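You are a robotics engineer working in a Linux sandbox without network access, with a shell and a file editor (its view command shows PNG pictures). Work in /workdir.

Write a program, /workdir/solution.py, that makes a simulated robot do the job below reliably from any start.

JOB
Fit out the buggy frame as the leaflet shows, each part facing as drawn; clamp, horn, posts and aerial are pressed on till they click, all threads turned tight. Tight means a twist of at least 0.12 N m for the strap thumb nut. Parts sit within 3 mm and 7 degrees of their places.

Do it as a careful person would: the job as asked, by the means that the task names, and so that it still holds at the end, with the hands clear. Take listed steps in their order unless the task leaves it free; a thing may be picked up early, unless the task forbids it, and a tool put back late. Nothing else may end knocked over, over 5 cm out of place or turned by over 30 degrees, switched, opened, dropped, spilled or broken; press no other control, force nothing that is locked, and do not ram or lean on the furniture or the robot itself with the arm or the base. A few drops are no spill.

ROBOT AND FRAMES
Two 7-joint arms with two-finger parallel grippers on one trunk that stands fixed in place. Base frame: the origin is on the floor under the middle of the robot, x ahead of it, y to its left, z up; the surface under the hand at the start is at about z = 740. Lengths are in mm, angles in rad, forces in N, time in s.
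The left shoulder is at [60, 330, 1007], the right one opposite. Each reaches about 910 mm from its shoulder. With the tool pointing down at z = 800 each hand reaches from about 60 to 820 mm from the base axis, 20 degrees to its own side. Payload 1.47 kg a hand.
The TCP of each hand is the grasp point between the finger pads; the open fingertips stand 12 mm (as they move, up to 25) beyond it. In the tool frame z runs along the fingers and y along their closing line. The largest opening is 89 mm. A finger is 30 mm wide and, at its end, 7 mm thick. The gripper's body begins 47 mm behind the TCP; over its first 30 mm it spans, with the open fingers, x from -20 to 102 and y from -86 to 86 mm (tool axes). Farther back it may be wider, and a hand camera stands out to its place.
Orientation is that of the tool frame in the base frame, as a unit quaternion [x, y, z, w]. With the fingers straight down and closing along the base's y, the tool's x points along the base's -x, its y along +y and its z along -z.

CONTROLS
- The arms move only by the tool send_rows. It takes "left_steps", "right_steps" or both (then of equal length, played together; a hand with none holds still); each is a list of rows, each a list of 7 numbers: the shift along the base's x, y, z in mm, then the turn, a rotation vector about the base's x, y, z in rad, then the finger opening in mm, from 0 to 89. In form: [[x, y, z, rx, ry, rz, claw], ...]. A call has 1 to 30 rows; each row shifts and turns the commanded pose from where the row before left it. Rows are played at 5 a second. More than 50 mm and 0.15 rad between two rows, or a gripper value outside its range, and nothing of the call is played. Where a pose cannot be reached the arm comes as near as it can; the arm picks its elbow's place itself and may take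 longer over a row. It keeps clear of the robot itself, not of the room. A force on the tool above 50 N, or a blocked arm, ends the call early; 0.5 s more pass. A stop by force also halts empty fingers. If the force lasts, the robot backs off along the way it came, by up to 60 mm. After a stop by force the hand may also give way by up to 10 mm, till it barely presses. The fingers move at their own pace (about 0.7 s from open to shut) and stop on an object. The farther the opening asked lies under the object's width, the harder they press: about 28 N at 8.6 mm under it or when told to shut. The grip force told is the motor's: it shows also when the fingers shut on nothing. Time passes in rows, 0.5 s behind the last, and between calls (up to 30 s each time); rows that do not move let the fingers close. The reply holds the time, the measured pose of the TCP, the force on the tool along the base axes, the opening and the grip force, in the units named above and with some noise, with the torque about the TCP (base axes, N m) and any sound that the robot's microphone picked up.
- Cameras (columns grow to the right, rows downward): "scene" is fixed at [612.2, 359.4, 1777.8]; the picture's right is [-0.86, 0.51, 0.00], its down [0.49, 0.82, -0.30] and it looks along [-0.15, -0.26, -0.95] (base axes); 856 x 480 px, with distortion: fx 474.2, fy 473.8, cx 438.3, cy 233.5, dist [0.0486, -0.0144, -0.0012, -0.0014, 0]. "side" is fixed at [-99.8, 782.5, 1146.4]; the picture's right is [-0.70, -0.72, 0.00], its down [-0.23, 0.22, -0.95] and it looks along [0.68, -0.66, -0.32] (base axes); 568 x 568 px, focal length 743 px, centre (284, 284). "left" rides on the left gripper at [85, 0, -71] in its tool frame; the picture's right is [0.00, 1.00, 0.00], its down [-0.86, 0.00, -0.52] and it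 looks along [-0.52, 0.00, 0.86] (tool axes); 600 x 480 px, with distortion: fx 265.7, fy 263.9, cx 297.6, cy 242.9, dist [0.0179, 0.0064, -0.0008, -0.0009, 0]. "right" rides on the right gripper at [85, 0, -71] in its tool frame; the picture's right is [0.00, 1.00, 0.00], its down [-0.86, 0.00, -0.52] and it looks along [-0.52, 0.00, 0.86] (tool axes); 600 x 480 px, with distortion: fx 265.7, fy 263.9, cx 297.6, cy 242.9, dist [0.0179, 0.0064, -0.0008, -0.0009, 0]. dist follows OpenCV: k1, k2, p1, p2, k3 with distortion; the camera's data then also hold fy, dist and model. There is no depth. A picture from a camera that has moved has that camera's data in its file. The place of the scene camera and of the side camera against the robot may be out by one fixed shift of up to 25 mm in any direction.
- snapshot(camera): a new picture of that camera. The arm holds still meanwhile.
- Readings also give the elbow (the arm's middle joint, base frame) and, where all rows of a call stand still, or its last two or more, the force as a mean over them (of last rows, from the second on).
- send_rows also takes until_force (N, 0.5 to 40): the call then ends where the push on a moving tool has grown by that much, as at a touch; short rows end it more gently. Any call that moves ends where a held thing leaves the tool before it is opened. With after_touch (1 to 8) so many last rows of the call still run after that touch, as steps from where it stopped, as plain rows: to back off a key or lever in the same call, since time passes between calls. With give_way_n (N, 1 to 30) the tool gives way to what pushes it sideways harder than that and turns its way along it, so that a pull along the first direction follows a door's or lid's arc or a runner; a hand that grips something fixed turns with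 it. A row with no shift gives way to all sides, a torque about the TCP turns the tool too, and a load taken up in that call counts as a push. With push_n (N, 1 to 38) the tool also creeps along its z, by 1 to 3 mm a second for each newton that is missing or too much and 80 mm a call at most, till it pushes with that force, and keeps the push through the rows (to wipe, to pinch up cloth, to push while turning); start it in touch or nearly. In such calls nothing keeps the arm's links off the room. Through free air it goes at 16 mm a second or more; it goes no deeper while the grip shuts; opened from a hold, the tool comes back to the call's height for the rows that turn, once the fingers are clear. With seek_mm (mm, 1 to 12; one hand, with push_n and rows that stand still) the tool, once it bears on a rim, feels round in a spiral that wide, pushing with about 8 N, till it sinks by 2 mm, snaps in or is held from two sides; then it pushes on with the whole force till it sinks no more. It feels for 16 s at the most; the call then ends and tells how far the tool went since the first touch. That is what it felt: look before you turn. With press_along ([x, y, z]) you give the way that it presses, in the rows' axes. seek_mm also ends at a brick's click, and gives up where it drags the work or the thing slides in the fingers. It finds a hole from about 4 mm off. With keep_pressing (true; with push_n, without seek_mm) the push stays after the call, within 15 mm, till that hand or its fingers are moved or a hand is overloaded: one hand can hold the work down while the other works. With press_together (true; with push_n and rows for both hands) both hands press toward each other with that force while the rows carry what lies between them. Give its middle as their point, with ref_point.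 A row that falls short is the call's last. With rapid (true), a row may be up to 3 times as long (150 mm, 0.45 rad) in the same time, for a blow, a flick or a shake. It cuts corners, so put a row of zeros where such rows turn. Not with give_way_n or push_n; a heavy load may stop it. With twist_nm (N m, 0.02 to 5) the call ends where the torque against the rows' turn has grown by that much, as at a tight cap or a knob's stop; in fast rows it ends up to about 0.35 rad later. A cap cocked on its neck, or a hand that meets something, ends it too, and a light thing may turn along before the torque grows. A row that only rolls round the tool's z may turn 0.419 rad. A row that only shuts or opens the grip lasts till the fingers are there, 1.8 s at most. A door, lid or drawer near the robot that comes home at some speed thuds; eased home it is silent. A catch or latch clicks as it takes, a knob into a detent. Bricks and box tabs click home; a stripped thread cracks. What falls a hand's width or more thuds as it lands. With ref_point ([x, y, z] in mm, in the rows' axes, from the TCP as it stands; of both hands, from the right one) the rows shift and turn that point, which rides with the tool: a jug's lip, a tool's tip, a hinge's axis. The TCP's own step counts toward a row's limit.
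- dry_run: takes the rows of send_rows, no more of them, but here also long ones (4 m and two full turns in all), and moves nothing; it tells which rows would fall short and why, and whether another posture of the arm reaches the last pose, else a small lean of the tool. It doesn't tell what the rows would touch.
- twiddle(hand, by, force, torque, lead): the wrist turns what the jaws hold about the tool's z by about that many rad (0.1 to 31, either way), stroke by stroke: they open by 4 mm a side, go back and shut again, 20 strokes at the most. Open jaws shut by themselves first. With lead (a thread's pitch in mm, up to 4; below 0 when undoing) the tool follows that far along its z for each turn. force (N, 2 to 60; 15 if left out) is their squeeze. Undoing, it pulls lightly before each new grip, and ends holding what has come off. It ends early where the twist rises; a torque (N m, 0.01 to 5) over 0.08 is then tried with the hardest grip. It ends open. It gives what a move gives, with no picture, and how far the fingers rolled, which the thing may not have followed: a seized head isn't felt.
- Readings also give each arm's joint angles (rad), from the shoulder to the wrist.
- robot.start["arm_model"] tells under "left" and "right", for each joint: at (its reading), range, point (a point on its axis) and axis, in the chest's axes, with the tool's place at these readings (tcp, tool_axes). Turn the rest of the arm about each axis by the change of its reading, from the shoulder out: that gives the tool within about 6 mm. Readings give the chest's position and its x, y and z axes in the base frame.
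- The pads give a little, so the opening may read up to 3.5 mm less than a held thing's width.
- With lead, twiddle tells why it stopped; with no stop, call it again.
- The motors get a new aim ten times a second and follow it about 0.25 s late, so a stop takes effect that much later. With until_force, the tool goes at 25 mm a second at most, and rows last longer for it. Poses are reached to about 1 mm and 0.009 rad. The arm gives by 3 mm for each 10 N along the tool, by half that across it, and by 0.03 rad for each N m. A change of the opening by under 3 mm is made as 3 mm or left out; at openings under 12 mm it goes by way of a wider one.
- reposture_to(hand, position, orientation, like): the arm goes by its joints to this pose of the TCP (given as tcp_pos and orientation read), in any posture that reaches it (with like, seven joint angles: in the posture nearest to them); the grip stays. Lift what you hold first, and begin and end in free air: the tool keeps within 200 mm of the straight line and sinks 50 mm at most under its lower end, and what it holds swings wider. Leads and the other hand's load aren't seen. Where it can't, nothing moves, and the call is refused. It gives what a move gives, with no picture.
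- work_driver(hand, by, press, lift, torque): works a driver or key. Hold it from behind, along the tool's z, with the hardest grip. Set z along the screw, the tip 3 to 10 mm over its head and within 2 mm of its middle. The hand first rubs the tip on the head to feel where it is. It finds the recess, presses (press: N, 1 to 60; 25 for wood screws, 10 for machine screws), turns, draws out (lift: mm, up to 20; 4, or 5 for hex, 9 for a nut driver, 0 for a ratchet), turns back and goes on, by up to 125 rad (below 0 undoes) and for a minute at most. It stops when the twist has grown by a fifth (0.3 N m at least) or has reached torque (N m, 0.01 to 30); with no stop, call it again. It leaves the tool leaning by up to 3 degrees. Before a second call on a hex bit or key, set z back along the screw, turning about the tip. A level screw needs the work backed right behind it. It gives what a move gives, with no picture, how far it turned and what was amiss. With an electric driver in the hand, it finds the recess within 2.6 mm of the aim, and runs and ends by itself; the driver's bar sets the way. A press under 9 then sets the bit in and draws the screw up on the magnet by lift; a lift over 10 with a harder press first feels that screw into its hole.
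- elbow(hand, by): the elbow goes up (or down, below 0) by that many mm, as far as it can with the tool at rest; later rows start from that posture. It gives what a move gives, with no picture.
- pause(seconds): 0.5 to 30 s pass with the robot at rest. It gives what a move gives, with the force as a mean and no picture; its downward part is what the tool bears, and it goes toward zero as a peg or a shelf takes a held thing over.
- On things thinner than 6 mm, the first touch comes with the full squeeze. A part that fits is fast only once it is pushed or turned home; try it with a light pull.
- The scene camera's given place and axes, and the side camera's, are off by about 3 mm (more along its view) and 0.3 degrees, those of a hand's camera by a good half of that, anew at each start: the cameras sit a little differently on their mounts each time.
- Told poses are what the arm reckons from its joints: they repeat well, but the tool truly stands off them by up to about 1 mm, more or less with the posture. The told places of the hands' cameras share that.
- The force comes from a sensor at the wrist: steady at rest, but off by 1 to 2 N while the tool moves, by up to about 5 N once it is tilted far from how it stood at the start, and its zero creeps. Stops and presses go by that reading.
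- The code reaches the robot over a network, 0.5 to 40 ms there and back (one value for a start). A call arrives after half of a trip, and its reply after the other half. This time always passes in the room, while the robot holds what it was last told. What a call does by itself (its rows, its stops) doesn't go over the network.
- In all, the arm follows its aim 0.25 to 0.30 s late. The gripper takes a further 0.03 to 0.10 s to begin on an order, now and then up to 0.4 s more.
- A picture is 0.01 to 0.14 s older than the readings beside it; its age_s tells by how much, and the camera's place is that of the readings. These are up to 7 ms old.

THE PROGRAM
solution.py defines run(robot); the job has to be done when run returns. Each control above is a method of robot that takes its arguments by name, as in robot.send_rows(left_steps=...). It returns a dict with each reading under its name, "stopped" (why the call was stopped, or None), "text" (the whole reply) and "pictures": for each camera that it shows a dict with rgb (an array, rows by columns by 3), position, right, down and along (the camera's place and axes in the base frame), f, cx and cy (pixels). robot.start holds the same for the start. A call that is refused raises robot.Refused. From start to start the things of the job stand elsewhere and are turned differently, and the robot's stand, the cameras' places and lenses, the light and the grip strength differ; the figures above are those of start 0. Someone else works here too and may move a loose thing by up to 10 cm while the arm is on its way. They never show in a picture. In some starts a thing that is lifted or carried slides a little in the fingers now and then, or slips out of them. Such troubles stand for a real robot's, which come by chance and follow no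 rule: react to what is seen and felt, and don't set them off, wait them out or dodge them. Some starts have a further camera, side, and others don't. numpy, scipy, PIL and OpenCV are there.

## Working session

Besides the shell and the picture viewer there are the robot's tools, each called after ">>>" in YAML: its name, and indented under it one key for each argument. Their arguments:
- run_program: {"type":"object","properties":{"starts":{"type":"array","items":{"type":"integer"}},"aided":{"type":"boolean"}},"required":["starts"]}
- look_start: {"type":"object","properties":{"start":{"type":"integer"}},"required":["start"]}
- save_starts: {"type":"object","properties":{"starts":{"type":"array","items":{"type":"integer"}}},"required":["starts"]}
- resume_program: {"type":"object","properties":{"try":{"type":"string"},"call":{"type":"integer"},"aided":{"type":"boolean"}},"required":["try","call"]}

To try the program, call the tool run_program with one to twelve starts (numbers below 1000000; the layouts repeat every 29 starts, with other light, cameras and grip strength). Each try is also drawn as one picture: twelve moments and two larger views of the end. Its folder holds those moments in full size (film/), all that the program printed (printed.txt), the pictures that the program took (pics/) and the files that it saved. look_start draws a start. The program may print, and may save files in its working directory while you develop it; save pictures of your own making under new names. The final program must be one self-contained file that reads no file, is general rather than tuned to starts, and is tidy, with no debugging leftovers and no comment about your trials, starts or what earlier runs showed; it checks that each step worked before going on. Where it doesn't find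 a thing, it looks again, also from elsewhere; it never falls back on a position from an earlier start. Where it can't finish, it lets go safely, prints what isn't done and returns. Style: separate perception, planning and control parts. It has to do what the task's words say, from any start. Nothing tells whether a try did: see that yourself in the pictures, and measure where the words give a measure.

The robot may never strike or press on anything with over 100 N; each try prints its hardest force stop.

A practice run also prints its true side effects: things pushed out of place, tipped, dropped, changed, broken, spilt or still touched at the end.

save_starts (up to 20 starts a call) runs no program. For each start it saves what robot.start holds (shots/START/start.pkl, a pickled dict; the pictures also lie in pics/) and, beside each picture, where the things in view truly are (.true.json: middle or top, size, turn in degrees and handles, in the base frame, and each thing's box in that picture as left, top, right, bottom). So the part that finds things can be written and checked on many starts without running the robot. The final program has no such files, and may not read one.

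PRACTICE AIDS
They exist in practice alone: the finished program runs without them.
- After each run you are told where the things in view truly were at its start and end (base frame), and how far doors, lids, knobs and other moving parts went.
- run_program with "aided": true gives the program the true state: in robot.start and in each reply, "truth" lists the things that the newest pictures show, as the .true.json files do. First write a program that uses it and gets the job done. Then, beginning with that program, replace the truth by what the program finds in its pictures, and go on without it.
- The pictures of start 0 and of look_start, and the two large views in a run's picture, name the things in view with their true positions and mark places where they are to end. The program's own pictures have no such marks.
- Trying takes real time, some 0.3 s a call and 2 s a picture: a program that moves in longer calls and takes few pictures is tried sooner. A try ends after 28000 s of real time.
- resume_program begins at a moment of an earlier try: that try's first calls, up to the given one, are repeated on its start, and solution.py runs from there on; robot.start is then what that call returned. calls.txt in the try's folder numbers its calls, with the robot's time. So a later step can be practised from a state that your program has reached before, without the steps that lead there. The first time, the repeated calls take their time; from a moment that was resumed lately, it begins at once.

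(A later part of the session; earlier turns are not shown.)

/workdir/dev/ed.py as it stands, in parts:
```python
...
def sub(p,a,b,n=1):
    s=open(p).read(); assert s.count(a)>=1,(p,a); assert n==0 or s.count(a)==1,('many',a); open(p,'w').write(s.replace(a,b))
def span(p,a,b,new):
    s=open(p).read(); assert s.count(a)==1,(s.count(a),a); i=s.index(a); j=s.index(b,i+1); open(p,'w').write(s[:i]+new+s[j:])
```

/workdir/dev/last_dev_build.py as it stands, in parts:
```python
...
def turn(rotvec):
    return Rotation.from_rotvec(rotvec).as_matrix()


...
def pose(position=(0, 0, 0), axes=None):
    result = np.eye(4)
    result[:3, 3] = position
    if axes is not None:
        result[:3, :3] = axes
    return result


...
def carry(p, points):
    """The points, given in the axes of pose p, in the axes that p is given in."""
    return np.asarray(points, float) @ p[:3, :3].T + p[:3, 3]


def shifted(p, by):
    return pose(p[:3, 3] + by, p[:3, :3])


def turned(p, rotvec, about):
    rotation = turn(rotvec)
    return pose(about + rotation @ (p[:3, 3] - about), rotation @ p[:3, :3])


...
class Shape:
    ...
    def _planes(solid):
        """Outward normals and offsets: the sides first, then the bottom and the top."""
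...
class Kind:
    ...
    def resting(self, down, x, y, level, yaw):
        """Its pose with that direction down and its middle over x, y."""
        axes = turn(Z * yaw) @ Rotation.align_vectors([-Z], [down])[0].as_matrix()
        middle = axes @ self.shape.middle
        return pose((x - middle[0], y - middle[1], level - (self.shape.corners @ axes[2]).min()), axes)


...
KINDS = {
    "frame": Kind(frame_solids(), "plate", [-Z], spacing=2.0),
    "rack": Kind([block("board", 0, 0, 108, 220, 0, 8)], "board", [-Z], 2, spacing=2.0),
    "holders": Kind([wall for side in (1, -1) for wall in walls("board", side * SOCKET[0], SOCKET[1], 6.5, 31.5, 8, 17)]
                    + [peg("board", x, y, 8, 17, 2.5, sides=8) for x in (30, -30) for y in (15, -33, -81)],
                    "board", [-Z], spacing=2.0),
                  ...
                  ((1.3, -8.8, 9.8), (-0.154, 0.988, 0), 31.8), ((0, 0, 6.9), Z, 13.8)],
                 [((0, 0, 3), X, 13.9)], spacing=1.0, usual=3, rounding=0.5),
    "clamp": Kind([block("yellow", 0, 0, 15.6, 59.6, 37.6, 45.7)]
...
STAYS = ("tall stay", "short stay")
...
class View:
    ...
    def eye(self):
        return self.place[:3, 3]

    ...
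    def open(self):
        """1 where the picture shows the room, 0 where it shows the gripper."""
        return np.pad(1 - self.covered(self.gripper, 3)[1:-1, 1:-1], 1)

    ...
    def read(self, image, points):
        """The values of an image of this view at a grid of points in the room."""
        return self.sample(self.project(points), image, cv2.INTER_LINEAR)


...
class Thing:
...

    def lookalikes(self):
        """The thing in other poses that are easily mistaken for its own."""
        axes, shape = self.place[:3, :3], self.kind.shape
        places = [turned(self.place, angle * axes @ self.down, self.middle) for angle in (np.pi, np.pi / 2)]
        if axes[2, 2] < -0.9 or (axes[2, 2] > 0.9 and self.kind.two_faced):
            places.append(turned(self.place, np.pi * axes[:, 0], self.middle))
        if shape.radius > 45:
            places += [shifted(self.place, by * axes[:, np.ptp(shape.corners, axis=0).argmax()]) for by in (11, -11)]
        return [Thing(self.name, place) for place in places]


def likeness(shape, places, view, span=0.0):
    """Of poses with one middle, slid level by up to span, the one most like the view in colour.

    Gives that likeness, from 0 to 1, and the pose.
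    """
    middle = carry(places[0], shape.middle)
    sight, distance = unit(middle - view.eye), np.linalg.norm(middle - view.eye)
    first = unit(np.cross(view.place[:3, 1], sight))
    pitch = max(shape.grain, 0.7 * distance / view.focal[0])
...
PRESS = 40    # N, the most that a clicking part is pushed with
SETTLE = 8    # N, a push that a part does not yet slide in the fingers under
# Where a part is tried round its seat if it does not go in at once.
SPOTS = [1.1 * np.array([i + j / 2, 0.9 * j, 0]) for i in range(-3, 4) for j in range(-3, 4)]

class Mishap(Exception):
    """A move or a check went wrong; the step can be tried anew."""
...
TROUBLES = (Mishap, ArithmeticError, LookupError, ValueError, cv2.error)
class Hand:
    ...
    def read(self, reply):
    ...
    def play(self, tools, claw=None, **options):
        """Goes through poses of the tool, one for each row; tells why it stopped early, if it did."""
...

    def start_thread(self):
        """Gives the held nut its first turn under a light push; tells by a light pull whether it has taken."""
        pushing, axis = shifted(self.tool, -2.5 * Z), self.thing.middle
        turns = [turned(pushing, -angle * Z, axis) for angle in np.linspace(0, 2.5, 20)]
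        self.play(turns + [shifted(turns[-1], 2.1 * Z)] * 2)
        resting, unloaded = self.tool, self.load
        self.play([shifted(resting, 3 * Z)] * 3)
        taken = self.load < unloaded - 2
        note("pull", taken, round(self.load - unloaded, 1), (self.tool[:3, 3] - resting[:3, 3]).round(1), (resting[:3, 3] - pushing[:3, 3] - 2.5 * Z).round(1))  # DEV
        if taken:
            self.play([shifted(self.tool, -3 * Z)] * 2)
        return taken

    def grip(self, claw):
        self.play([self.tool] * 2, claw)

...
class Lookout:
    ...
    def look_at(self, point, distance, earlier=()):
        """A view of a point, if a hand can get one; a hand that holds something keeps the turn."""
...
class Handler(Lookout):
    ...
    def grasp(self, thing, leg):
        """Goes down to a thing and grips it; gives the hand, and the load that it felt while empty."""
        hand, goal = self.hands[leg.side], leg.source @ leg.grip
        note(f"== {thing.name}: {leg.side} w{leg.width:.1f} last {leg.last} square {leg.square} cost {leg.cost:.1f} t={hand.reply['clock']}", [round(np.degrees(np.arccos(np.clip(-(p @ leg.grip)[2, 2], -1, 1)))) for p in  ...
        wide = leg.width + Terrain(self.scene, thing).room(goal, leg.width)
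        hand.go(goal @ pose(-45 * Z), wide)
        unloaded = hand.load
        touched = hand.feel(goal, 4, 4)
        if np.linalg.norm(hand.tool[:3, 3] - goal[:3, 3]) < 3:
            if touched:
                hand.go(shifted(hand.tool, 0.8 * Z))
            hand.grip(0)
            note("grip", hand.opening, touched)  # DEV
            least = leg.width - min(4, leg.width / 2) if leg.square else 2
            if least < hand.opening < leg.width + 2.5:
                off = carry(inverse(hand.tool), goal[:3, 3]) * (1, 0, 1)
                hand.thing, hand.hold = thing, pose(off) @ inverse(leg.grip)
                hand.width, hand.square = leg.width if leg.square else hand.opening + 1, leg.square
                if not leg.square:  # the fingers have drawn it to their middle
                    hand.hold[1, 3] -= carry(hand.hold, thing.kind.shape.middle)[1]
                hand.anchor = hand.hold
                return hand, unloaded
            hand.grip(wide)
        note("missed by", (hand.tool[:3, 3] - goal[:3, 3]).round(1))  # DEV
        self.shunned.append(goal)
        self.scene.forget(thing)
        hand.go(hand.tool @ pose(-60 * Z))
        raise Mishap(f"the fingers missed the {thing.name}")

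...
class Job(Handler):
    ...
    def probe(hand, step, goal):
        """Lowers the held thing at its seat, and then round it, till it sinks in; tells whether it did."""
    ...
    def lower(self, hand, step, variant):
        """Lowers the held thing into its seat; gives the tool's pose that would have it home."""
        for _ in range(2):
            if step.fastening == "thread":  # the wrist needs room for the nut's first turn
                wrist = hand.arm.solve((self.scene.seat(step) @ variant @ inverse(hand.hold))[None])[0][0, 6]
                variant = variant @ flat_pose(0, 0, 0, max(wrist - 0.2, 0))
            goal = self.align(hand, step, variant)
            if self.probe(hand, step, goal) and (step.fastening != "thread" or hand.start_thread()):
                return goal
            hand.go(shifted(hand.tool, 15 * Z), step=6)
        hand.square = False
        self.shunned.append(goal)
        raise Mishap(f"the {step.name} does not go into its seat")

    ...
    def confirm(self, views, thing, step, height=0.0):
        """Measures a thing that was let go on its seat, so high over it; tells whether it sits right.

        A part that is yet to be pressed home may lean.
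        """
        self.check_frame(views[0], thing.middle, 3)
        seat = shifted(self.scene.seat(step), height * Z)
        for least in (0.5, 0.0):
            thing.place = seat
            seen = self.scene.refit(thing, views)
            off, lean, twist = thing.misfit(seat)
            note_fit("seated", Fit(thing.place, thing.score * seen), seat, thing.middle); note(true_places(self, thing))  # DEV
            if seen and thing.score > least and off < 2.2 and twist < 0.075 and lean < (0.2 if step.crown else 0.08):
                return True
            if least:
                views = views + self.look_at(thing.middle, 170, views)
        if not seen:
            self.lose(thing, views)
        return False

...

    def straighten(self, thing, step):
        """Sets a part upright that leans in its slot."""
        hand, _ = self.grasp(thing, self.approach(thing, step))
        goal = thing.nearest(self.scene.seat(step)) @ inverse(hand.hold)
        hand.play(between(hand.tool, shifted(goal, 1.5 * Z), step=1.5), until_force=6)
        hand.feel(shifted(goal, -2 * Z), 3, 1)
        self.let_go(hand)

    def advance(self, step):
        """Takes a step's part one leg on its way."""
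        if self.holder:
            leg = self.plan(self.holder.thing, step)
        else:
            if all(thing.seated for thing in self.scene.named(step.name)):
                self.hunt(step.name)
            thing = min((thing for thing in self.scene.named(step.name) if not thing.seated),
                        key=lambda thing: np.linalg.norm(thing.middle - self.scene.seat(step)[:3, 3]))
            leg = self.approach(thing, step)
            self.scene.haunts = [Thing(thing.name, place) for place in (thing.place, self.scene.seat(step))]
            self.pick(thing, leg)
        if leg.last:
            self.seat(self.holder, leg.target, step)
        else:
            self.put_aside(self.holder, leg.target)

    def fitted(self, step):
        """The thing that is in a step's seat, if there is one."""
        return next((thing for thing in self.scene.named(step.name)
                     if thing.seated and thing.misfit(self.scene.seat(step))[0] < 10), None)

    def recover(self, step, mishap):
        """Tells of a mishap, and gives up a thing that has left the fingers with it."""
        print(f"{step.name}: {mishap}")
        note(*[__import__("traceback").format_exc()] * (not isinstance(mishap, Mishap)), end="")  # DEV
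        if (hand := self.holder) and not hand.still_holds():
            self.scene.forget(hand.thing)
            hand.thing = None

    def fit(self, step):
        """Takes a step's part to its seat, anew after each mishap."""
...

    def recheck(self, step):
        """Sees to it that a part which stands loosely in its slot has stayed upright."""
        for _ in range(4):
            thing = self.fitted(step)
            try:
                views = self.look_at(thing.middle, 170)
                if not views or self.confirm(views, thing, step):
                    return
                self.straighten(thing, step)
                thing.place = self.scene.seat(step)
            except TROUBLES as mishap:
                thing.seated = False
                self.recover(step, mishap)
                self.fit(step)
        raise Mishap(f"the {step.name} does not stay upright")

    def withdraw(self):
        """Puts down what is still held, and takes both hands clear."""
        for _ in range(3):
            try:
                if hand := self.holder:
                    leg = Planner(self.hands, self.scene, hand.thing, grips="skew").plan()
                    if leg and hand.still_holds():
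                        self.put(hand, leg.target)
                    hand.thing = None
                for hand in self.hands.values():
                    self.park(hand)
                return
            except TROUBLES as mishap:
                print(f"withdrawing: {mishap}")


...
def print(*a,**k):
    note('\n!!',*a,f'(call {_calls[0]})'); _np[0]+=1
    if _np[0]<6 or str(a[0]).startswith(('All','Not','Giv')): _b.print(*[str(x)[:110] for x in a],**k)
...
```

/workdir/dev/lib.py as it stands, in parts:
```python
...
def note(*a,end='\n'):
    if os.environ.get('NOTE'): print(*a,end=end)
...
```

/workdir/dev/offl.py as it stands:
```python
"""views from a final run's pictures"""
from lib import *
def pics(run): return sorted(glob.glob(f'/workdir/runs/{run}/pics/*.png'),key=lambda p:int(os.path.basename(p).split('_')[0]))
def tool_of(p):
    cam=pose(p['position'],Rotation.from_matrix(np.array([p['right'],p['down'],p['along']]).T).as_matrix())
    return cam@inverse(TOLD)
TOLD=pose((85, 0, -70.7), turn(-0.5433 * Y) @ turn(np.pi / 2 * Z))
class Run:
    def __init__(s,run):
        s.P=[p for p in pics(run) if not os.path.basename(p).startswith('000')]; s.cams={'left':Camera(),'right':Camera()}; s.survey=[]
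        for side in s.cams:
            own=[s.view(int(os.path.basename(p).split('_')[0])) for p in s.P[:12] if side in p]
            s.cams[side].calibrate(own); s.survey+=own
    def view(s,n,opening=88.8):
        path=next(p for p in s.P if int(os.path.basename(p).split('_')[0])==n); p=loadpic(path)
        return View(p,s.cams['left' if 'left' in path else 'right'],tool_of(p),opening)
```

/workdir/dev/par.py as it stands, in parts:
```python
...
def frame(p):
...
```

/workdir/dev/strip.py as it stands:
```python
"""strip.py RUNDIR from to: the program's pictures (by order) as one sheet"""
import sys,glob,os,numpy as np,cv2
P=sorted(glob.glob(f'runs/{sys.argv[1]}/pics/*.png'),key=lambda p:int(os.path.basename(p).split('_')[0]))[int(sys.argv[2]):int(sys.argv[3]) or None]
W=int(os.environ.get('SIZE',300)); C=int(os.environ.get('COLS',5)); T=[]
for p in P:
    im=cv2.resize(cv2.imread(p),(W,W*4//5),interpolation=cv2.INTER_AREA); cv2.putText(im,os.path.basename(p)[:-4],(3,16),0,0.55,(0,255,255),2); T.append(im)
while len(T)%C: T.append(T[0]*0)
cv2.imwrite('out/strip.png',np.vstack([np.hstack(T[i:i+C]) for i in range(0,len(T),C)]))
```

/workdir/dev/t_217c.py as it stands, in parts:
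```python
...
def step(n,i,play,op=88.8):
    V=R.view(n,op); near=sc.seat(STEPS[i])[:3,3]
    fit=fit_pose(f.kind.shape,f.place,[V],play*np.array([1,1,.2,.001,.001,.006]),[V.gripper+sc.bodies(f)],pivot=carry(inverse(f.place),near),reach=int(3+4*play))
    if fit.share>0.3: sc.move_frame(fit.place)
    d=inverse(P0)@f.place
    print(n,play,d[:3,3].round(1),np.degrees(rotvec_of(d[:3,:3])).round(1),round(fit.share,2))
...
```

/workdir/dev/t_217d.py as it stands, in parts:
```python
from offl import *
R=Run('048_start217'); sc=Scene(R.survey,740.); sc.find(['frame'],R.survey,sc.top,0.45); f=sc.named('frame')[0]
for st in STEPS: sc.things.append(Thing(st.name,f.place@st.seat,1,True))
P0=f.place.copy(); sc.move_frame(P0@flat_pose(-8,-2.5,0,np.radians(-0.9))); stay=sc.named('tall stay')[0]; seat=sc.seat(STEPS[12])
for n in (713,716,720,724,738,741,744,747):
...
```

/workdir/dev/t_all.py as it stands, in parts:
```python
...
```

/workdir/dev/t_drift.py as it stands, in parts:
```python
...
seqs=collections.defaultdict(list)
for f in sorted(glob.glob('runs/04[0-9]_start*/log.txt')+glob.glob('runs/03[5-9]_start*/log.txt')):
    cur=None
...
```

```bash
cd /workdir; for f in runs/0[34]*/log.txt; do awk -v f=$f '/<<state16/{on=1;next} on{print f, substr($0,1,230)}' $f; done | grep -v "All parts\|log.txt *$" | sed 's/runs\///; s/\/log.txt//' | grep -o "^[^ ]*\|seated .*\|== .*\|!!.*\|grip.*" | paste -sd' ' | sed 's/ \(0[34][0-9]_start\)/\n\1/g' | cut -c1-130 | tail -120
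```

```text
033_start136 seated 0.86/0 -0.5 0.3 -0.0 | -0.0 -0.0 -0.1; TRUE [-0.3  0.3 -0.2] tilt 0/0 yaw -89.0/-90
033_start136 seated 0.97/0 0.1 -0.1 -0.0 | -0.0 0.0 0.3; TRUE [-0.8  0.8  0.2] tilt 0/0 yaw 91.0/-89
033_start138 seated 0.95/0 0.1 -0.0 -0.1 | 0.1 -0.0 0.1; TRUE [-0.  0. -1.] tilt 0/0 yaw 91.0/-89
033_start138 seated 0.95/0 -0.2 -0.1 -0.0 | 0.0 -0.0 -0.0; TRUE [-0.1 -0.3 -0.6] tilt 0/0 yaw 91.0/-89
033_start139 seated 0.93/0 -0.2 1.0 -0.1 | 0.0 -0.0 -0.1; TRUE [-0.6 -0.3  0.2] tilt 0/0 yaw -90.0/-90
033_start139 seated 0.93/0 -0.4 -0.0 -0.1 | 0.0 -0.0 0.0; TRUE [-0.4  0.5 -0. ] tilt 0/0 yaw -90.0/-90
033_start140 seated 0.62/0 -0.1 -0.7 0.0 | 0.0 -0.0 -0.3; TRUE [0.2 0.1 1. ] tilt 0/0 yaw -92.0/-92
033_start140 seated 0.63/0 0.3 -0.6 -0.0 | 0.0 -0.0 -0.8; TRUE [ 0.3 -0.4 -0.2] tilt 0/0 yaw 88.0/-92
033_start141 seated 0.71/0 -0.5 0.2 -0.0 | -0.0 0.0 0.1; TRUE [ 0.4  0.2 -0.1] tilt 0/0 yaw -91.0/-91
033_start141 seated 0.75/0 0.2 -0.4 -0.0 | 0.0 0.0 -0.0; TRUE [ 0.2  0.2 -0.2] tilt 0/0 yaw 89.0/-91
033_start142 seated 0.78/0 0.1 1.5 0.0 | 0.0 0.0 -0.1; TRUE [ 0.1 -0.   0.4] tilt 0/0 yaw 90.0/-90
033_start142 seated 0.90/0 -0.0 -0.1 -0.0 | -0.0 0.0 -0.4; TRUE [ 0.4 -0.   0.1] tilt 0/0 yaw 89.0/-90
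033_start144 seated 0.88/0 0.0 0.1 0.0 | 0.0 -0.0 -0.1; TRUE [0.  0.4 0.5] tilt 0/0 yaw 90.0/-90
033_start144 seated 0.90/0 -0.4 0.7 0.0 | 0.0 0.0 -0.4; TRUE [-0.3  0.1  0.3] tilt 0/0 yaw -91.0/-91
033_start160 seated 0.86/0 0.5 0.5 -0.0 | -0.0 0.0 0.0; TRUE [-2.   1.5 -0.5] tilt 0/0 yaw 89.0/-91
033_start160 seated 0.97/0 0.2 0.0 -0.1 | -0.0 0.0 0.1; TRUE [-0.2  0.8 -0.4] tilt 0/0 yaw -91.0/-91
036_start145 seated 0.95/0 -0.2 0.6 -0.1 | 0.1 -0.0 0.3; TRUE [ 0.1 -0.1  0. ] tilt 0/0 yaw -91.0/-91
036_start147 seated 0.86/0 -0.0 0.1 -0.0 | -0.0 0.0 0.4; TRUE [0.6 0.3 0.4] tilt 0/0 yaw 78.0/-102
036_start147 seated 0.95/0 -0.5 -0.2 -0.1 | -0.0 0.0 -0.0; TRUE [ 0.3  0.1 -0.2] tilt 0/0 yaw -102.0/-102
036_start148 seated 0.74/0 0.6 0.8 -0.1 | 0.0 0.0 0.0; TRUE [ 0.2 -0.6 -0.9] tilt 0/0 yaw -91.0/-91
036_start148 seated 0.93/0 -0.7 0.3 -0.1 | 0.0 0.0 -0.4; TRUE [-0.2 -0.6 -0.9] tilt 0/0 yaw -91.0/-91
036_start149 seated 0.86/0 -0.4 0.3 0.0 | 0.0 -0.0 -0.1; TRUE [ 0.  -0.8 -1.4] tilt 0/0 yaw 89.0/-91
036_start149 seated 0.90/0 -0.5 0.7 0.0 | -0.0 -0.0 -0.1; TRUE [-0.4 -1.  -0.9] tilt 0/0 yaw -90.0/-91
036_start150 seated 0.85/0 0.0 0.3 0.1 | 0.1 -0.0 0.2; TRUE [ 0.6 -0.1  0.4] tilt 0/0 yaw 93.0/-87
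036_start172 seated 0.95/0 0.1 0.7 -0.1 | 0.1 -0.0 0.2; TRUE [-0.6 -0.2  0.2] tilt 0/0 yaw 90.0/-90
036_start172 seated 0.91/0 -0.6 0.1 0.0 | 0.0 -0.0 0.0; TRUE [-0.1 -0.5 -0.3] tilt 0/0 yaw 90.0/-90
038_start174 seated 0.76/0 -0.6 -0.1 0.0 | 0.0 0.0 0.0; TRUE [ 0.1 -0.5  0.1] tilt 0/0 yaw -91.0/-91
038_start174 seated 0.90/0 -0.0 -0.3 -0.0 | 0.0 -0.0 -0.1; TRUE [ 0.5 -0.4 -0.8] tilt 0/0 yaw -91.0/-91
038_start175 seated 0.89/0 -0.0 0.6 -0.1 | 0.0 0.0 -0.0; TRUE [ 0.4 -0.5 -0.2] tilt 0/0 yaw 90.0/-90
038_start175 seated 0.95/0 -0.4 0.5 -0.1 | 0.0 -0.0 -0.1; TRUE [ 0.3 -0.3 -0.3] tilt 0/0 yaw 89.0/-90
038_start176 seated 0.83/0 0.2 0.1 0.0 | -0.0 -0.0 0.4; TRUE [ 0.3 -0.3 -0.3] tilt 0/0 yaw -90.0/-90
038_start176 seated 0.96/0 -0.2 -0.1 -0.1 | -0.0 0.0 0.0; TRUE [-0.1 -0.3 -0.8] tilt 0/0 yaw -90.0/-90
038_start177 seated 0.86/0 0.2 0.7 -0.1 | 0.0 -0.0 -0.3; TRUE [-0.4  0.2  0.4] tilt 0/0 yaw 90.0/-90
038_start177 seated 0.88/0 -0.3 0.2 -0.1 | 0.0 -0.0 0.0; TRUE [-0.6 -0.1 -1. ] tilt 0/0 yaw -90.0/-90
038_start178 seated 0.94/0 -0.2 0.2 -0.1 | 0.1 -0.0 -0.4; TRUE [ 0.3 -0.3  0.3] tilt 0/0 yaw -89.0/-89
038_start178 seated 0.93/0 -0.4 0.6 0.0 | 0.0 -0.0 0.2; TRUE [ 0.1 -0.8 -0.4] tilt 0/0 yaw -88.0/-88
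038_start179 seated 0.88/0 -0.5 -0.2 -0.0 | 0.0 -0.0 0.0; TRUE [ 1.2 -0.8  0.2] tilt 0/0 yaw -91.0/-91
038_start179 seated 0.90/0 0.0 0.1 0.0 | 0.0 -0.0 -0.0; TRUE [-0.1 -1.   0.2] tilt 0/0 yaw 89.0/-91
038_start180 seated 0.91/0 -0.2 0.7 -0.1 | 0.0 0.0 -0.1; TRUE [ 0.3 -0.2 -0.1] tilt 0/0 yaw -90.0/-90
038_start180 seated 0.95/0 0.0 0.6 -0.1 | 0.0 0.0 0.2; TRUE [ 0.4 -0.5 -0.2] tilt 0/0 yaw -90.0/-90
038_start182 seated 0.95/0 0.2 0.7 -0.1 | 0.1 -0.0 0.1; TRUE [ 0.1 -0.3  0.5] tilt 0/0 yaw 90.0/-90
038_start182 seated 0.91/0 -0.3 0.3 -0.1 | 0.0 -0.0 0.1; TRUE [ 0.6 -0.6 -0.1] tilt 0/0 yaw -90.0/-90
040_start183 seated 0.78/0 0.5 0.4 -0.0 | 0.0 0.0 -0.3; TRUE [ 0.7 -0.5 -0.1] tilt 0/0 yaw -92.0/-92
040_start183 seated 0.84/0 0.1 0.4 -0.0 | 0.0 -0.0 -0.1; TRUE [ 0.2 -0.3 -0.6] tilt 0/0 yaw 88.0/-91
041_start184 seated 0.84/0 0.7 -0.1 -0.0 | 0.0 -0.0 0.1; TRUE [-0.6  0.3  1. ] tilt 0/0 yaw -91.0/-91
041_start184 seated 0.88/0 -0.0 -0.3 -0.0 | 0.0 -0.0 0.1; TRUE [-0.7  0.2 -1.2] tilt 0/0 yaw -91.0/-90
041_start185 seated 0.89/0 -0.7 -0.4 -0.0 | 0.0 -0.0 -0.0; TRUE [ 0.1 -1.7  1.1] tilt 0/0 yaw -89.0/-89
041_start185 seated 0.96/0 -0.5 -0.3 -0.1 | 0.0 -0.0 0.0; TRUE [-1.2 -1.3  0.2] tilt 0/0 yaw -89.0/-89
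041_start186 seated 0.91/0 -0.3 0.3 -0.1 | 0.1 -0.0 0.5; TRUE [-0.1 -0.  -0.1] tilt 0/0 yaw -90.0/-90
041_start186 seated 0.94/0 -0.7 0.8 -0.0 | 0.0 -0.0 0.4; TRUE [-0.3 -0.5 -0.7] tilt 0/0 yaw 90.0/-90
041_start187 seated 0.78/0 -0.8 0.1 0.0 | 0.0 -0.0 0.2; TRUE [0.3 0.1 0.3] tilt 0/0 yaw -89.0/-88
041_start187 seated 0.89/0 0.0 0.1 -0.0 | -0.0 0.0 -0.3; TRUE [-0.3 -0.3 -0.9] tilt 0/0 yaw -89.0/-89
041_start188 seated 0.72/0 -0.6 1.9 0.0 | 0.0 -0.0 0.2; TRUE [0.1 0.6 0.3] tilt 0/0 yaw -90.0/-90
041_start188 seated 0.95/0 0.3 0.3 -0.0 | -0.0 0.0 0.0; TRUE [-0.   0.3 -0.1] tilt 0/0 yaw 90.0/-90
041_start190 seated 0.87/0 -0.2 -0.1 -0.0 | 0.0 -0.0 0.0; TRUE [ 0.4 -0.6  0.3] tilt 0/0 yaw -91.0/-91
041_start190 seated 0.90/0 0.1 0.1 -0.0 | 0.0 -0.0 0.1; TRUE [-0.2 -0.8 -0.1] tilt 0/0 yaw 89.0/-90
041_start191 seated 0.89/0 0.2 0.1 -0.0 | 0.0 -0.0 -0.1; TRUE [ 0.1 -0.1  0.3] tilt 0/0 yaw -89.0/-89
041_start191 seated 0.95/0 -0.3 -0.2 -0.0 | -0.0 -0.0 0.4; TRUE [-0.6 -0.6 -0.6] tilt 0/0 yaw 91.0/-89
041_start192 seated 0.92/0 -0.1 0.2 -0.0 | 0.0 -0.0 0.1; TRUE [ 0.6  0.1 -0.1] tilt 0/0 yaw -89.0/-89
041_start192 seated 0.93/0 -0.6 -0.1 0.0 | -0.0 -0.0 0.1; TRUE [ 0.5 -0.3 -0.2] tilt 0/0 yaw -89.0/-89
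041_start193 seated 0.93/0 0.1 0.3 -0.0 | 0.0 -0.0 0.1; TRUE [ 0.7 -0.4  0.5] tilt 0/0 yaw 89.0/-90
041_start193 seated 0.95/0 0.4 0.8 -0.1 | 0.0 0.0 0.0; TRUE [ 0.1 -1.1 -0.3] tilt 0/0 yaw 89.0/-90
043_start195 seated 0.81 0.3 0.0 0.0 | 0.0 -0.0 0.1; TRUE [0.2 1.1 0.1] tilt 0/0 yaw -90.0/-90
043_start195 seated 0.93 -0.3 0.4 -0.1 | -0.0 0.0 -0.0; TRUE [ 0.3 -0.2 -0.7] tilt 0/0 yaw -90.0/-90
043_start200 seated 0.95 -0.3 0.7 0.0 | 0.0 -0.0 -0.4; TRUE [ 0.5 -0.1  0.1] tilt 0/0 yaw 89.0/-91
043_start200 seated 0.89 -1.0 -0.1 -0.0 | -0.0 -0.0 0.3; TRUE [ 0.2 -1.1 -0.3] tilt 0/0 yaw 90.0/-90
043_start204 seated 0.90 0.1 0.9 -0.1 | 0.1 0.0 -0.1; TRUE [ 0.8 -1.  -0.3] tilt 0/0 yaw -89.0/-89
043_start204 seated 0.95 -0.3 -0.2 -0.0 | 0.0 -0.0 0.3; TRUE [ 0.  -0.4 -1. ] tilt 0/0 yaw -88.0/-88
043_start205 seated 0.94 -0.5 0.7 -0.1 | 0.1 -0.0 -0.1; TRUE [ 0.5 -0.4 -0.4] tilt 0/0 yaw -90.0/-90
043_start205 seated 0.91 0.2 0.3 -0.1 | 0.0 0.0 -0.1; TRUE [-0.6 -0.2 -0.5] tilt 0/0 yaw -90.0/-90
043_start207 seated 0.81 0.2 0.2 -0.0 | 0.0 -0.0 -0.5; TRUE [-0.1  0.2 -0.2] tilt 0/0 yaw 87.0/-93
043_start207 seated 0.91 -0.1 -0.1 -0.1 | 0.0 -0.0 -0.3; TRUE [ 0.6  0.3 -0.4] tilt 0/0 yaw 87.0/-93
043_start208 seated 0.86 0.0 1.8 -0.0 | -0.1 -0.0 -0.0; TRUE [0.2 1.6 1.1] tilt 0/0 yaw 90.0/-90
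043_start208 seated 0.92 -0.5 0.1 0.0 | -0.0 -0.0 -0.6; TRUE [0.3 0.4 2. ] tilt 0/1 yaw -90.0/-90
043_start209 seated 0.90 -0.2 0.1 0.0 | 0.0 -0.0 0.6; TRUE [-0.2 -0.4 -0.2] tilt 0/0 yaw 90.0/-90
043_start209 seated 0.94 -0.6 0.8 0.0 | 0.0 -0.0 -0.0; TRUE [-0.3  0.1  0.2] tilt 0/0 yaw -91.0/-91
047_start208 seated 0.84 -0.0 1.9 -0.0 | -0.0 -0.0 -0.1; TRUE [-0.6  0.6  1.1] tilt 0/0 yaw 91.0/-89
047_start208 seated 0.92 -0.0 0.1 0.0 | 0.0 -0.0 -0.5; TRUE [0.6 0.9 1.8] tilt 0/1 yaw -90.0/-90
```

```bash
cd /workdir/dev; export OMP_NUM_THREADS=1 OPENBLAS_NUM_THREADS=1; timeout 500 python3 t_217d.py | tail -8
```

```text
747 [ 2.6 -1.  -0.3]
[713] True 0.84 [[-0.0, 0.0, 1.0], [-0.8, 0.59, 0.0]] 1.0 0.0 0.0
[713, 716] True 0.77 [[0.0, 0.0, 1.0], [-0.76, 0.77, -0.01]] 1.1 0.0 0.0
[720, 724] True 0.91 [[-0.0, -0.0, 1.0], [-1.02, 0.54, -0.02]] 1.2 0.0 0.1
[727] True 0.9 [[0.0, -0.0, 1.0], [-1.01, 1.78, 0.03]] 2.0 0.0 0.2
[738] True 0.89 [[0.0, -0.0, 1.0], [5.54, -1.45, 0.0]] 5.7 0.0 0.3
[738, 741] True 0.79 [[0.12, -0.01, 0.99], [-0.95, -0.31, -0.44]] 2.4 7.2 0.2
[744, 747] True 0.85 [[0.13, -0.0, 0.99], [-2.03, -0.28, -1.56]] 2.2 7.3 0.1
```

```bash
cd /workdir; cp -r dev/src dev/src_before_v3; python3 - <<'EOF'
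exec(open('dev/ed.py').read())
span(C,'''    def start_thread(self):''','''    def grip(self, claw):''','''    def start_thread(self, unloaded):
        """Gives the held nut its first turn under a light push; tells by a light pull whether it has taken."""
        pushing, axis = shifted(self.tool, -2.5 * Z), self.thing.middle
        turns = [turned(pushing, -angle * Z, axis) for angle in np.linspace(0, 2.5, 20)]
        self.play(turns + [shifted(turns[-1], 2.1 * Z)] * 2)
        note("pull", round(unloaded - self.load, 1), (self.tool[:3, 3] - pushing[:3, 3] - 2.5 * Z).round(1), end=" ")  # DEV
        for _ in range(6):
            self.play([shifted(self.tool, 1.5 * Z)] * 3)
            pull = unloaded - self.load
            note(f"({pull:.1f}N {self.tool[2, 3] - pushing[2, 3] - 2.5:.1f})", end=" ")  # DEV
            if pull > 3:
                self.play([shifted(self.tool, -(1 + GIVE * pull) * Z)] * 2)
                return True
        return False

''')
sub(C,'''SETTLE = 8    # N, a push that a part does not yet slide in the fingers under
''','''SETTLE = 8    # N, a push that a part does not yet slide in the fingers under
GIVE = 0.4    # mm that the arm gives for each N
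''')
sub(C,'''            if self.probe(hand, step, goal) and (step.fastening != "thread" or hand.start_thread()):''',
'''            unloaded = hand.load
            if self.probe(hand, step, goal) and (step.fastening != "thread" or hand.start_thread(unloaded)):''')
sub(C,'''                hand.anchor = hand.hold
                return hand, unloaded''','''                hand.anchor, thing.place = hand.hold, hand.tool @ hand.hold
                return hand, unloaded''')
span(C,'''    def straighten(self, thing, step):''','''    def advance(self, step):''','')
span(C,'''    def recheck(self, step):''','''    def withdraw(self):''','''    def recheck(self, step):
        """Sees to it that a part which stands loosely in its slot has stayed upright, or fits it anew."""
        for _ in range(4):
            try:
                thing = self.fitted(step)
                views = self.look_at(thing.middle, 170)
                if not views or self.confirm(views, thing, step):
                    return
                thing.seated = False
                raise Mishap(f"the {thing.name} leans")
            except TROUBLES as mishap:
                self.recover(step, mishap)
            if not self.fitted(step):
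                self.fit(step)
        raise Mishap(f"the {step.name} does not stay upright")

''')
sub(C,'''        A part that is yet to be pressed home may lean.
        """''','''        A part that is yet to be pressed home may lean; a tall one is measured less closely against the frame.
        """''')
sub(C,'''        for least in (0.5, 0.0):
            thing.place = seat''','''        most_off, most_lean = 3.3 if step.name in STAYS else 2.2, 0.2 if step.crown else 0.08
        for least in (0.5, 0.0):
            thing.place = seat''')
sub(C,'''off < 2.2 and twist < 0.075 and lean < (0.2 if step.crown else 0.08):''','''off < most_off and twist < 0.075 and lean < most_lean:''')
EOF
cat dev/ed.py; grep -n "self.grasp" dev/src/*.py; cat dev/lib.py | head -70
```

```text
M='dev/src/b_models.py'; S='dev/src/d_search.py'; P='dev/src/e_planning.py'; C='dev/src/f_control.py'; V='dev/src/c_vision.py'; G='dev/src/a_geometry.py'
def sub(p,a,b,n=1):
    s=open(p).read(); assert s.count(a)>=1,(p,a); assert n==0 or s.count(a)==1,('many',a); open(p,'w').write(s.replace(a,b))
def span(p,a,b,new):
    s=open(p).read(); assert s.count(a)==1,(s.count(a),a); i=s.index(a); j=s.index(b,i+1); open(p,'w').write(s[:i]+new+s[j:])
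dev/src/f_control.py:438:        hand, unloaded = self.grasp(thing, leg)
import glob,os,json,sys
for _f in sorted(glob.glob('/workdir/dev/src/*.py')):
    exec(compile(open(_f).read(),_f,'exec'))
def loadpic(path):
    p=json.load(open(path[:-4]+'.json')); p['rgb']=cv2.imread(path)[...,::-1].copy(); return p
def draw(view,shape,place,others=(),k=3,pad=15,im=None):
    o=Outline(view,shape,place,others)
    if not len(o.local): return np.zeros((10,10,3),np.uint8)
    off,tr=o.offsets(o.strengths(3),np.zeros(len(o.local)),1.2)
    lo=np.maximum(o.pixels.min(0)-pad,0).astype(int); hi=(o.pixels.max(0)+pad).astype(int)
    im=np.clip(255*(np.clip(view.rgb[lo[1]:hi[1],lo[0]:hi[0],::-1],0,255)/255)**0.75,0,255).astype(np.uint8)
    if k>20: k=k/max(im.shape[:2])
    im=cv2.resize(im,None,fx=k,fy=k,interpolation=cv2.INTER_CUBIC)
    for p,t,f in zip(o.pixels,tr,off):
        q=((p-lo+0.5)*k-0.5)
        cv2.circle(im,tuple(int(round(v)) for v in q),1,(0,255,0) if t>0.3 and abs(f)<1 else (255,0,255),-1)
    return im
import pickle,time
np.set_printoptions(suppress=True,linewidth=200,precision=3)
def quat_pose(p,q): return pose(p,Rotation.from_quat(q).as_matrix())
def load_survey(s,run='012',verbose=False):
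    st,log=pickle.load(open(f'/workdir/runs/{run}_start{s}/survey.pkl','rb')); views=[]; cams={}
    for h in ('left','right'):
        cam=cams[h]=Camera()
        vs=[View(p,cam,T,o) for side,p,T,o,q in log if side==h]
        cam.calibrate([v for v in vs if v.opening>88]); verbose=False
        for v in vs: v.place=v.tool@cam.mount
        C=inverse(Camera().mount)@cam.mount
        if verbose: print(s,h,'share',round(fit.share,2),fit.count,'corr',C[:3,3],rotvec_of(C[:3,:3])*1000,'mount',cam.mount[:3,3])
        views+=vs
    return st,views,cams
TRUE={'servo':'steering servo','receiver':'receiver','controller':'speed controller','motor':'buggy motor','pack':'drive pack','horn':'servo horn','clamp':'motor clamp','buffer':'front buffer','strap':'pack strap','brace':'buffer brace','nut':'strap thumb nut','tall stay':'tall blue damper stay','short stay':'short red damper stay','post':'body post'}
def truth(s):
    T={}
    for f in glob.glob(f'/workdir/shots/{s%29}/pics/000_*.true.json'):
        for t in json.load(open(f))['things']: T[(t['name'],tuple(t['centre']))]=t
    return list(T.values())
def off_truth(th,T):
    c=[t for t in T if t['name']==TRUE.get(th.name)]
    if not c: return f'{th.middle.round(0)} {np.degrees(yaw_of(th.place)):.0f}'
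    t=min(c,key=lambda t:np.linalg.norm(th.middle-t['centre'])); d=np.linalg.norm(th.middle-t['centre'])
    return f'{d:.1f}'
class Run:
    def __init__(s,name):
        s.dir=glob.glob(f'/workdir/runs/{name}*')[0]; s.looks,s.scene_dict,s.start=pickle.load(open(s.dir+'/looks.pkl','rb'))
        s.files=[f for f in sorted(glob.glob(s.dir+'/pics/*.png'),key=lambda f:int(os.path.basename(f).split('_')[0])) if not os.path.basename(f).startswith('000') and ('left' in f or 'right' in f)]
        s.files=s.files[len(s.files)-len(s.looks):]
    def view(s,n):
        l=s.looks[n]; cam=Camera.__new__(Camera); cam.__dict__.update({k:l[k] for k in ('mount','table','window')})
        return View(loadpic(s.files[n]),cam,l['tool'],l['opening'])
    def scene(s,n,when='before'):
        l=s.looks[n]; d=l.get(when) or s.looks[n+1]['before']; sc=Scene.__new__(Scene); sc.__dict__.update(s.scene_dict); sc.leaflets=[(leaflet_shape(a,b),p) for a,b,p in sc.leaflets]; sc.things=[Thing(*t) for t in d['things']]
        held=None
        if d['held'] is not None: held=sc.things[d['held']]; held.place=l['tool']@d['hold']
        return sc,held
def tile(ims,cols,size=330):
    out=[]
    for im in ims:
        k=size/max(im.shape[:2]); im=cv2.resize(im,None,fx=k,fy=k) if abs(k-1)>0.02 else im
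        t=np.zeros((size,size,3),np.uint8); t[:im.shape[0],:im.shape[1]]=im[:size,:size]; out.append(t)
    while len(out)%cols: out.append(out[0]*0)
    return np.vstack([np.hstack(out[i:i+cols]) for i in range(0,len(out),cols)])

def told_place(picture):
    u, _, v = np.linalg.svd(np.array([picture["right"], picture["down"], picture["along"]]).T)
    return pose(picture["position"], u @ v)
def note(*a,end='\n'):
    if os.environ.get('NOTE'): print(*a,end=end)
def note_fit(name,fit,before,near):
    change=fit.place@inverse(before)
```

```bash
cd /workdir; sed -n 1,200p dev/src/a_geometry.py; sed -n 1,40p dev/t_plan.py
```

```text
"""Fits out the buggy frame as its leaflet shows.

The file has five parts: geometry, the models of the things, perception (finding things in
the hand cameras' pictures), planning (grips, postures and ways) and control (the job itself).
Lengths are in mm, angles in rad; a pose is a 4 x 4 matrix.
"""
import contextlib
import copy
import functools
import heapq
import itertools
from dataclasses import dataclass

import cv2
import numpy as np
from scipy.spatial.transform import Rotation

# ======================================================================================
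# Geometry
# ======================================================================================

X, Y, Z = np.eye(3)


def unit(v):
    v = np.asarray(v, float)
    return v / np.maximum(np.linalg.norm(v, axis=-1, keepdims=True), 1e-12)


def turn(rotvec):
    return Rotation.from_rotvec(rotvec).as_matrix()


def rotvec_of(matrix):
    return Rotation.from_matrix(matrix).as_rotvec()


def pose(position=(0, 0, 0), axes=None):
    result = np.eye(4)
    result[:3, 3] = position
    if axes is not None:
        result[:3, :3] = axes
    return result


def flat_pose(x, y, z, yaw=0.0):
    return pose((x, y, z), turn(Z * yaw))


def inverse(p):
    return np.linalg.inv(p)


def carry(p, points):
    """The points, given in the axes of pose p, in the axes that p is given in."""
    return np.asarray(points, float) @ p[:3, :3].T + p[:3, 3]


def shifted(p, by):
    return pose(p[:3, 3] + by, p[:3, :3])


def turned(p, rotvec, about):
    rotation = turn(rotvec)
    return pose(about + rotation @ (p[:3, 3] - about), rotation @ p[:3, :3])


def yaw_of(p):
    return np.arctan2(p[1, 0] - p[0, 1], p[0, 0] + p[1, 1])


def angle_between(a, b):
    """The angle of the turn that takes pose a to pose b."""
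    return np.arccos(np.clip((np.trace(a[:3, :3].T @ b[:3, :3]) - 1) / 2, -1, 1))


def wrapped(angle, period=2 * np.pi):
    return (angle + period / 2) % period - period / 2


@dataclass
class Solid:
    """A convex solid between two like outlines; its edges are looked for if it is sharp."""
    colour: str
    bottom: np.ndarray
    top: np.ndarray
    sharp: bool = True


def slab(colour, outline, low, high, axis=2, sharp=True):
    rings = [np.insert(np.array(outline, float), axis, level, axis=1) for level in (low, high)]
    return Solid(colour, *rings, sharp=sharp)


def box(colour, x0, x1, y0, y1, z0, z1, sharp=True):
    return slab(colour, [(x0, y0), (x1, y0), (x1, y1), (x0, y1)], z0, z1, sharp=sharp)


def rod(colour, start, end, radius, end_radius=None, sides=20, sharp=True):
    along = unit(np.subtract(end, start))
    first = unit(np.cross(Y if abs(along[1]) < 0.9 else X, along))
    angles = np.arange(sides) * 2 * np.pi / sides
    ring = np.outer(np.cos(angles), first) + np.outer(np.sin(angles), np.cross(along, first))
    ring *= 2 / (1 + np.cos(np.pi / sides))
    return Solid(colour, start + ring * radius, end + ring * (end_radius or radius), sharp)


def peg(colour, x, y, low, high, radius, end_radius=None, sides=20, sharp=True):
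    return rod(colour, (x, y, low), (x, y, high), radius, end_radius, sides, sharp)


def mirrored(half):
    """An outline from its half on one side of the first axis."""
    return list(half) + [(a, -b) for a, b in reversed(half) if b]


class Shape:
    """A rigid set of convex solids, with points spread along its edges and over its faces."""

    def __init__(self, solids, spacing=2.0, rounding=0.0):
        self.solids, self.rounding = solids, rounding  # the radius that the edges of its thicker solids have
        self.corners = np.vstack([np.vstack([s.bottom, s.top]) for s in solids])
        self.middle = (self.corners.min(0) + self.corners.max(0)) / 2
        self.radius = np.linalg.norm(self.corners - self.middle, axis=1).max()
        self.planes = [self._planes(s) for s in solids]
        rings = [np.vstack([s.bottom, s.top]) for s in solids]
        self.lows = np.array([r.min(0) for r in rings])
        self.highs = np.array([r.max(0) for r in rings])
        self.colours = np.array([COLOUR_NAMES.index(s.colour) for s in solids])
        self._spread_edges(spacing)
        self._spread_skin(1.5 * spacing)
        self.grain = np.clip(np.sqrt(len(self.skin)) * spacing / 35, 0.7, 6)

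    @staticmethod
    def _planes(solid):
        """Outward normals and offsets: the sides first, then the bottom and the top."""
        bottom, top = solid.bottom, solid.top
        sides = np.cross(np.roll(bottom, -1, 0) - bottom, top - bottom)
        cap = np.cross(bottom - bottom[0], np.roll(bottom, -1, 0) - bottom[0]).sum(0)
        normals = unit(np.vstack([sides, cap, cap]))
        anchors = np.vstack([bottom, bottom[0], top[0]])
        inside = (bottom.mean(0) + top.mean(0)) / 2
        normals *= np.sign(((anchors - inside) * normals).sum(1))[:, None]
        return normals, (anchors * normals).sum(1)

    def _spread_edges(self, spacing):
        rows = [np.zeros((0, 13))]
        for index, (solid, (normals, _)) in enumerate(zip(self.solids, self.planes)):
            count = len(solid.bottom) if solid.sharp else 0
            for i in range(count):
                j = (i + 1) % count
                for a, b, other in ((solid.bottom[i], solid.bottom[j], count),
                                    (solid.top[i], solid.top[j], count + 1),
                                    (solid.bottom[i], solid.top[i], (i - 1) % count)):
                    length = np.linalg.norm(b - a)
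                    if length > 0.5:
                        n = max(1, int(length / spacing))
                        points = a + np.outer((np.arange(n) + 0.5) / n, b - a)
                        rest = np.r_[(b - a) / length, normals[i], normals[other], index]
                        rows.append(np.hstack([points, np.tile(rest, (n, 1))]))
        rows = np.vstack(rows)
        self.edge_points, self.edge_runs = rows[:, 0:3], rows[:, 3:6]
        self.edge_faces = rows[:, 6:9], rows[:, 9:12]
        self.edge_solids = rows[:, 12].astype(int)

    def _spread_skin(self, spacing):
        points, normals, colours = [], [], []
        for solid, (faces, _), colour in zip(self.solids, self.planes, self.colours):
            count = len(solid.bottom)
            patches = [(solid.bottom[i - 1], solid.bottom[i], solid.top[i - 1], solid.top[i],
                        faces[(i - 1) % count]) for i in range(count)]
            for ring, face in ((solid.bottom, faces[-2]), (solid.top, faces[-1])):
                patches += [(ring[i], ring[i + 1], ring[-i - 1], ring[-i - 2], face)
                            for i in range((count - 1) // 2)]
            for a, b, c, d, face in patches:
                n = int(max(np.linalg.norm(b - a), np.linalg.norm(d - c)) / spacing) + 1
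                m = int(max(np.linalg.norm(c - a), np.linalg.norm(d - b)) / spacing) + 1
                u, v = [g.reshape(-1, 1) for g in np.meshgrid((np.arange(n) + 0.5) / n,
                                                              (np.arange(m) + 0.5) / m)]
                points.append((a + u * (b - a)) * (1 - v) + (c + u * (d - c)) * v)
                normals.append(np.tile(face, (n * m, 1)))
                colours.append(np.full(n * m, colour))
        points, normals, colours = np.vstack(points), np.vstack(normals), np.hstack(colours)
        cells = np.hstack([np.floor(points / spacing), np.round(normals), colours[:, None]])
        keep = np.unique(cells, axis=0, return_index=True)[1]
        keep = keep[self.distance(points[keep] + 0.03 * normals[keep], 0.1) > 0]
        self.skin, self.skin_colours = points[keep], colours[keep]

    def distance(self, points, within):
        """How far each point lies outside the shape (a little less at corners), up to within."""
        result = np.full(len(points), float(within))
        if len(points):
            near = np.all((self.lows - within < points.max(0)) & (self.highs + within > points.min(0)), 1)
            for index in np.flatnonzero(near):
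                normals, offsets = self.planes[index]
                result = np.minimum(result, (points @ normals.T - offsets).max(1))
        return result

    def cast(self, origin, rays):
        """For each ray from origin the distance to the first solid met, and that solid."""
from t_all import *
def desc(l):
    t=lambda p:int(round(np.degrees(np.arccos(np.clip(-(p@l.grip)[2,2],-1,1)))))
    return f"{l.side[0]}{l.width:.0f}:{t(l.source)}/{t(l.target)}({l.cost:.0f})"+"*"*(not l.square)
def settle(th):
    now=-th.place[2,:3]
    for d in sorted(th.kind.rests,key=lambda d:unit(d)[2]):
        if unit(d)@now>0.995 or any(t@now>0.995 for t in th.kind.tipped(d,now)): return d
    return th.down
if __name__=='__main__':
  for s in [int(a) for a in sys.argv[2:]]:
    sc,arms=load_layout(s); out=[]; T0=time.time()
    for step in STEPS:
        th=[t for t in sc.named(step.name) if not t.seated]
        if not th:
            out.append(step.name+' MISSING'); sc.things.append(Thing(step.name,sc.seat(step),1,True)); continue
        th=min(th,key=lambda t:np.linalg.norm(t.middle-sc.seat(step)[:3,3])); txt=step.name+(str(th.down.round(1)).replace(' ','') if th.fallen else '')+' '; t0=time.time()
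        for k in range(4):
            l=Planner(arms,sc,th,step).plan() or Planner(arms,sc,th,step,grips="skew").plan() or Planner(arms,sc,th,step,grips="cramped").plan()
            if not l: txt+='NONE'; break
            txt+=desc(l)
            if l.last: break
            th.place=l.target
            d=settle(th)
            th.place=th.kind.resting(d,*th.middle[:2],740,0); th.place=turned(th.place,Z*yaw_of(l.target@inverse(th.place)),th.middle)
        th.place=sc.seat(step); th.seated=True
        dt=time.time()-t0
        if os.environ.get("V"): print(txt,round(dt,1),flush=True)
        if k or dt>4 or not l or l.cost>7: out.append(txt+(f' {dt:.0f}s' if dt>4 else ''))
    print(s,round(time.time()-T0),' | '.join(out),flush=True)
```

```bash
cd /workdir; python3 - <<'EOF'
exec(open('dev/ed.py').read())
sub(C,'''                hand.anchor, thing.place = hand.hold, hand.tool @ hand.hold
''','''                hand.anchor = hand.hold
''')
span(S,'''    def lookalikes(self):''','''def likeness(''','''    def overturned(self):
        """Its pose if it were turned over about its length, where it lies."""
        kind, shape = self.kind, self.kind.shape
        over = turn(np.pi * np.eye(3)[shape.lengthwise % 2])
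        down = max(np.vstack(kind.downs), key=lambda down: down @ over @ self.down)
        over = Rotation.align_vectors([self.down], [over @ down])[0].as_matrix() @ over
        rise = ((shape.corners - shape.middle) @ np.array([self.down, down]).T).max(0) @ (1, -1)
        return self.place @ pose(shape.middle - over @ shape.middle + rise * self.down, over)

    def lookalikes(self):
        """The thing in other poses that are easily mistaken for its own."""
        axes, shape = self.place[:3, :3], self.kind.shape
        places = [turned(self.place, angle * axes @ self.down, self.middle) for angle in (np.pi, np.pi / 2)]
        if axes[2, 2] < -0.9 or (axes[2, 2] > 0.9 and self.kind.two_faced):
            places.append(self.overturned())
        if shape.radius > 45:
            places += [shifted(self.place, by * axes[:, shape.lengthwise]) for by in (11, -11)]
        return [Thing(self.name, place) for place in places]


''')
sub(G,'''        self.planes = [self._planes(s) for s in solids]
''','''        self.lengthwise = np.ptp(self.corners, axis=0).argmax()  # the axis that it is longest along
        self.planes = [self._planes(s) for s in solids]
''')
sub(M,'''spacing=1.0, usual=3, rounding=0.5),''','''spacing=1.0, usual=3, rounding=0.5, two_faced=True),''')
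EOF
cat > dev/t_over.py <<'EOF'
from lib import *
for name,k in KINDS.items():
    for d in k.rests:
        p=k.resting(d,500,100,740,0.3); t=Thing(name,p)
        if p[2,2]<-0.9 or (p[2,2]>0.9 and k.two_faced):
            o=Thing(name,t.overturned()); print(name,np.round(d,2),'->',(-o.place[2,:3]).round(2),(o.middle-t.middle).round(1),carry(o.place,k.shape.corners)[:,2].min().round(2),(o.place[:3,k.shape.lengthwise]@p[:3,k.shape.lengthwise]).round(2))
EOF
cd dev; export OMP_NUM_THREADS=1 OPENBLAS_NUM_THREADS=1; python3 t_over.py; cd ..; cat runs/048_start211/printed.txt; SIZE=300 COLS=6 python3 dev/strip.py 048_start211 283 306
```

```text
receiver [0. 0. 1.] -> [-0. -0. -1.] [ 0.  0. -0.] 740.0 1.0
controller [0. 0. 1.] -> [ 0. -0. -1.] [0. 0. 0.] 740.0 1.0
motor [0. 0. 1.] -> [-0. -1.  0.] [  0.   0. -13.] 740.0 0.0
pack [0. 0. 1.] -> [ 0. -0. -1.] [ 0.  0. -0.] 740.0 1.0
horn [-0. -0. -1.] -> [-0.   -0.16  0.99] [0.  0.  2.1] 740.0 0.99
horn [ 0.   -0.4  -0.92] -> [-0.   -0.16  0.99] [0.  0.  3.6] 740.0 0.97
horn [ 0.   -0.16  1.  ] -> [ 0. -0. -1.] [ 0.   0.  -2.1] 740.0 0.99
clamp [0. 0. 1.] -> [-0. -0. -1.] [0. 0. 0.] 740.0 1.0
strap [0. 0. 1.] -> [ 0. -0. -1.] [0. 0. 0.] 740.0 1.0
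brace [0. 0. 1.] -> [-0. -0. -1.] [0. 0. 0.] 740.0 1.0
nut [-0. -0. -1.] -> [-0. -0.  1.] [0. 0. 0.] 740.0 1.0
nut [0. 0. 1.] -> [ 0. -0. -1.] [0. 0. 0.] 740.0 1.0
receiver: the receiver is not where it was
motor: the motor is not home
pack: the pack moved in the fingers
horn: the horn moved in the fingers
horn: the horn slipped
horn: the horn does not go into its seat
horn: the horn does not go into its seat
horn: the horn is not home
horn: there is no way to take the horn to its seat
horn: there is no way to take the horn to its seat
horn: there is no way to take the horn to its seat
horn: there is no way to take the horn to its seat
horn: there is no way to take the horn to its seat
horn: there is no way to take the horn to its seat
horn: there is no way to take the horn to its seat
horn: there is no way to take the horn to its seat
horn: there is no way to take the horn to its seat
Giving up: the horn could not be fitted.
Not done: horn, clamp, buffer, strap, brace, nut, tall stay, short stay, post, aerial.Traceback (most recent call last):
  File "/workdir/dev/strip.py", line 8, in <module>
    cv2.imwrite('out/strip.png',np.vstack([np.hstack(T[i:i+C]) for i in range(0,len(T),C)]))
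                                ~~~~~~~~~^^^^^^^^^^^^^^^^^^^^^^^^^^^^^^^^^^^^^^^^^^^^^^^^^^
    return _nx.concatenate(arrs, 0, dtype=dtype, casting=casting)
           ~~~~~~~~~~~~~~~^^^^^^^^^^^^^^^^^^^^^^^^^^^^^^^^^^^^^^^
ValueError: need at least one array to concatenate
```

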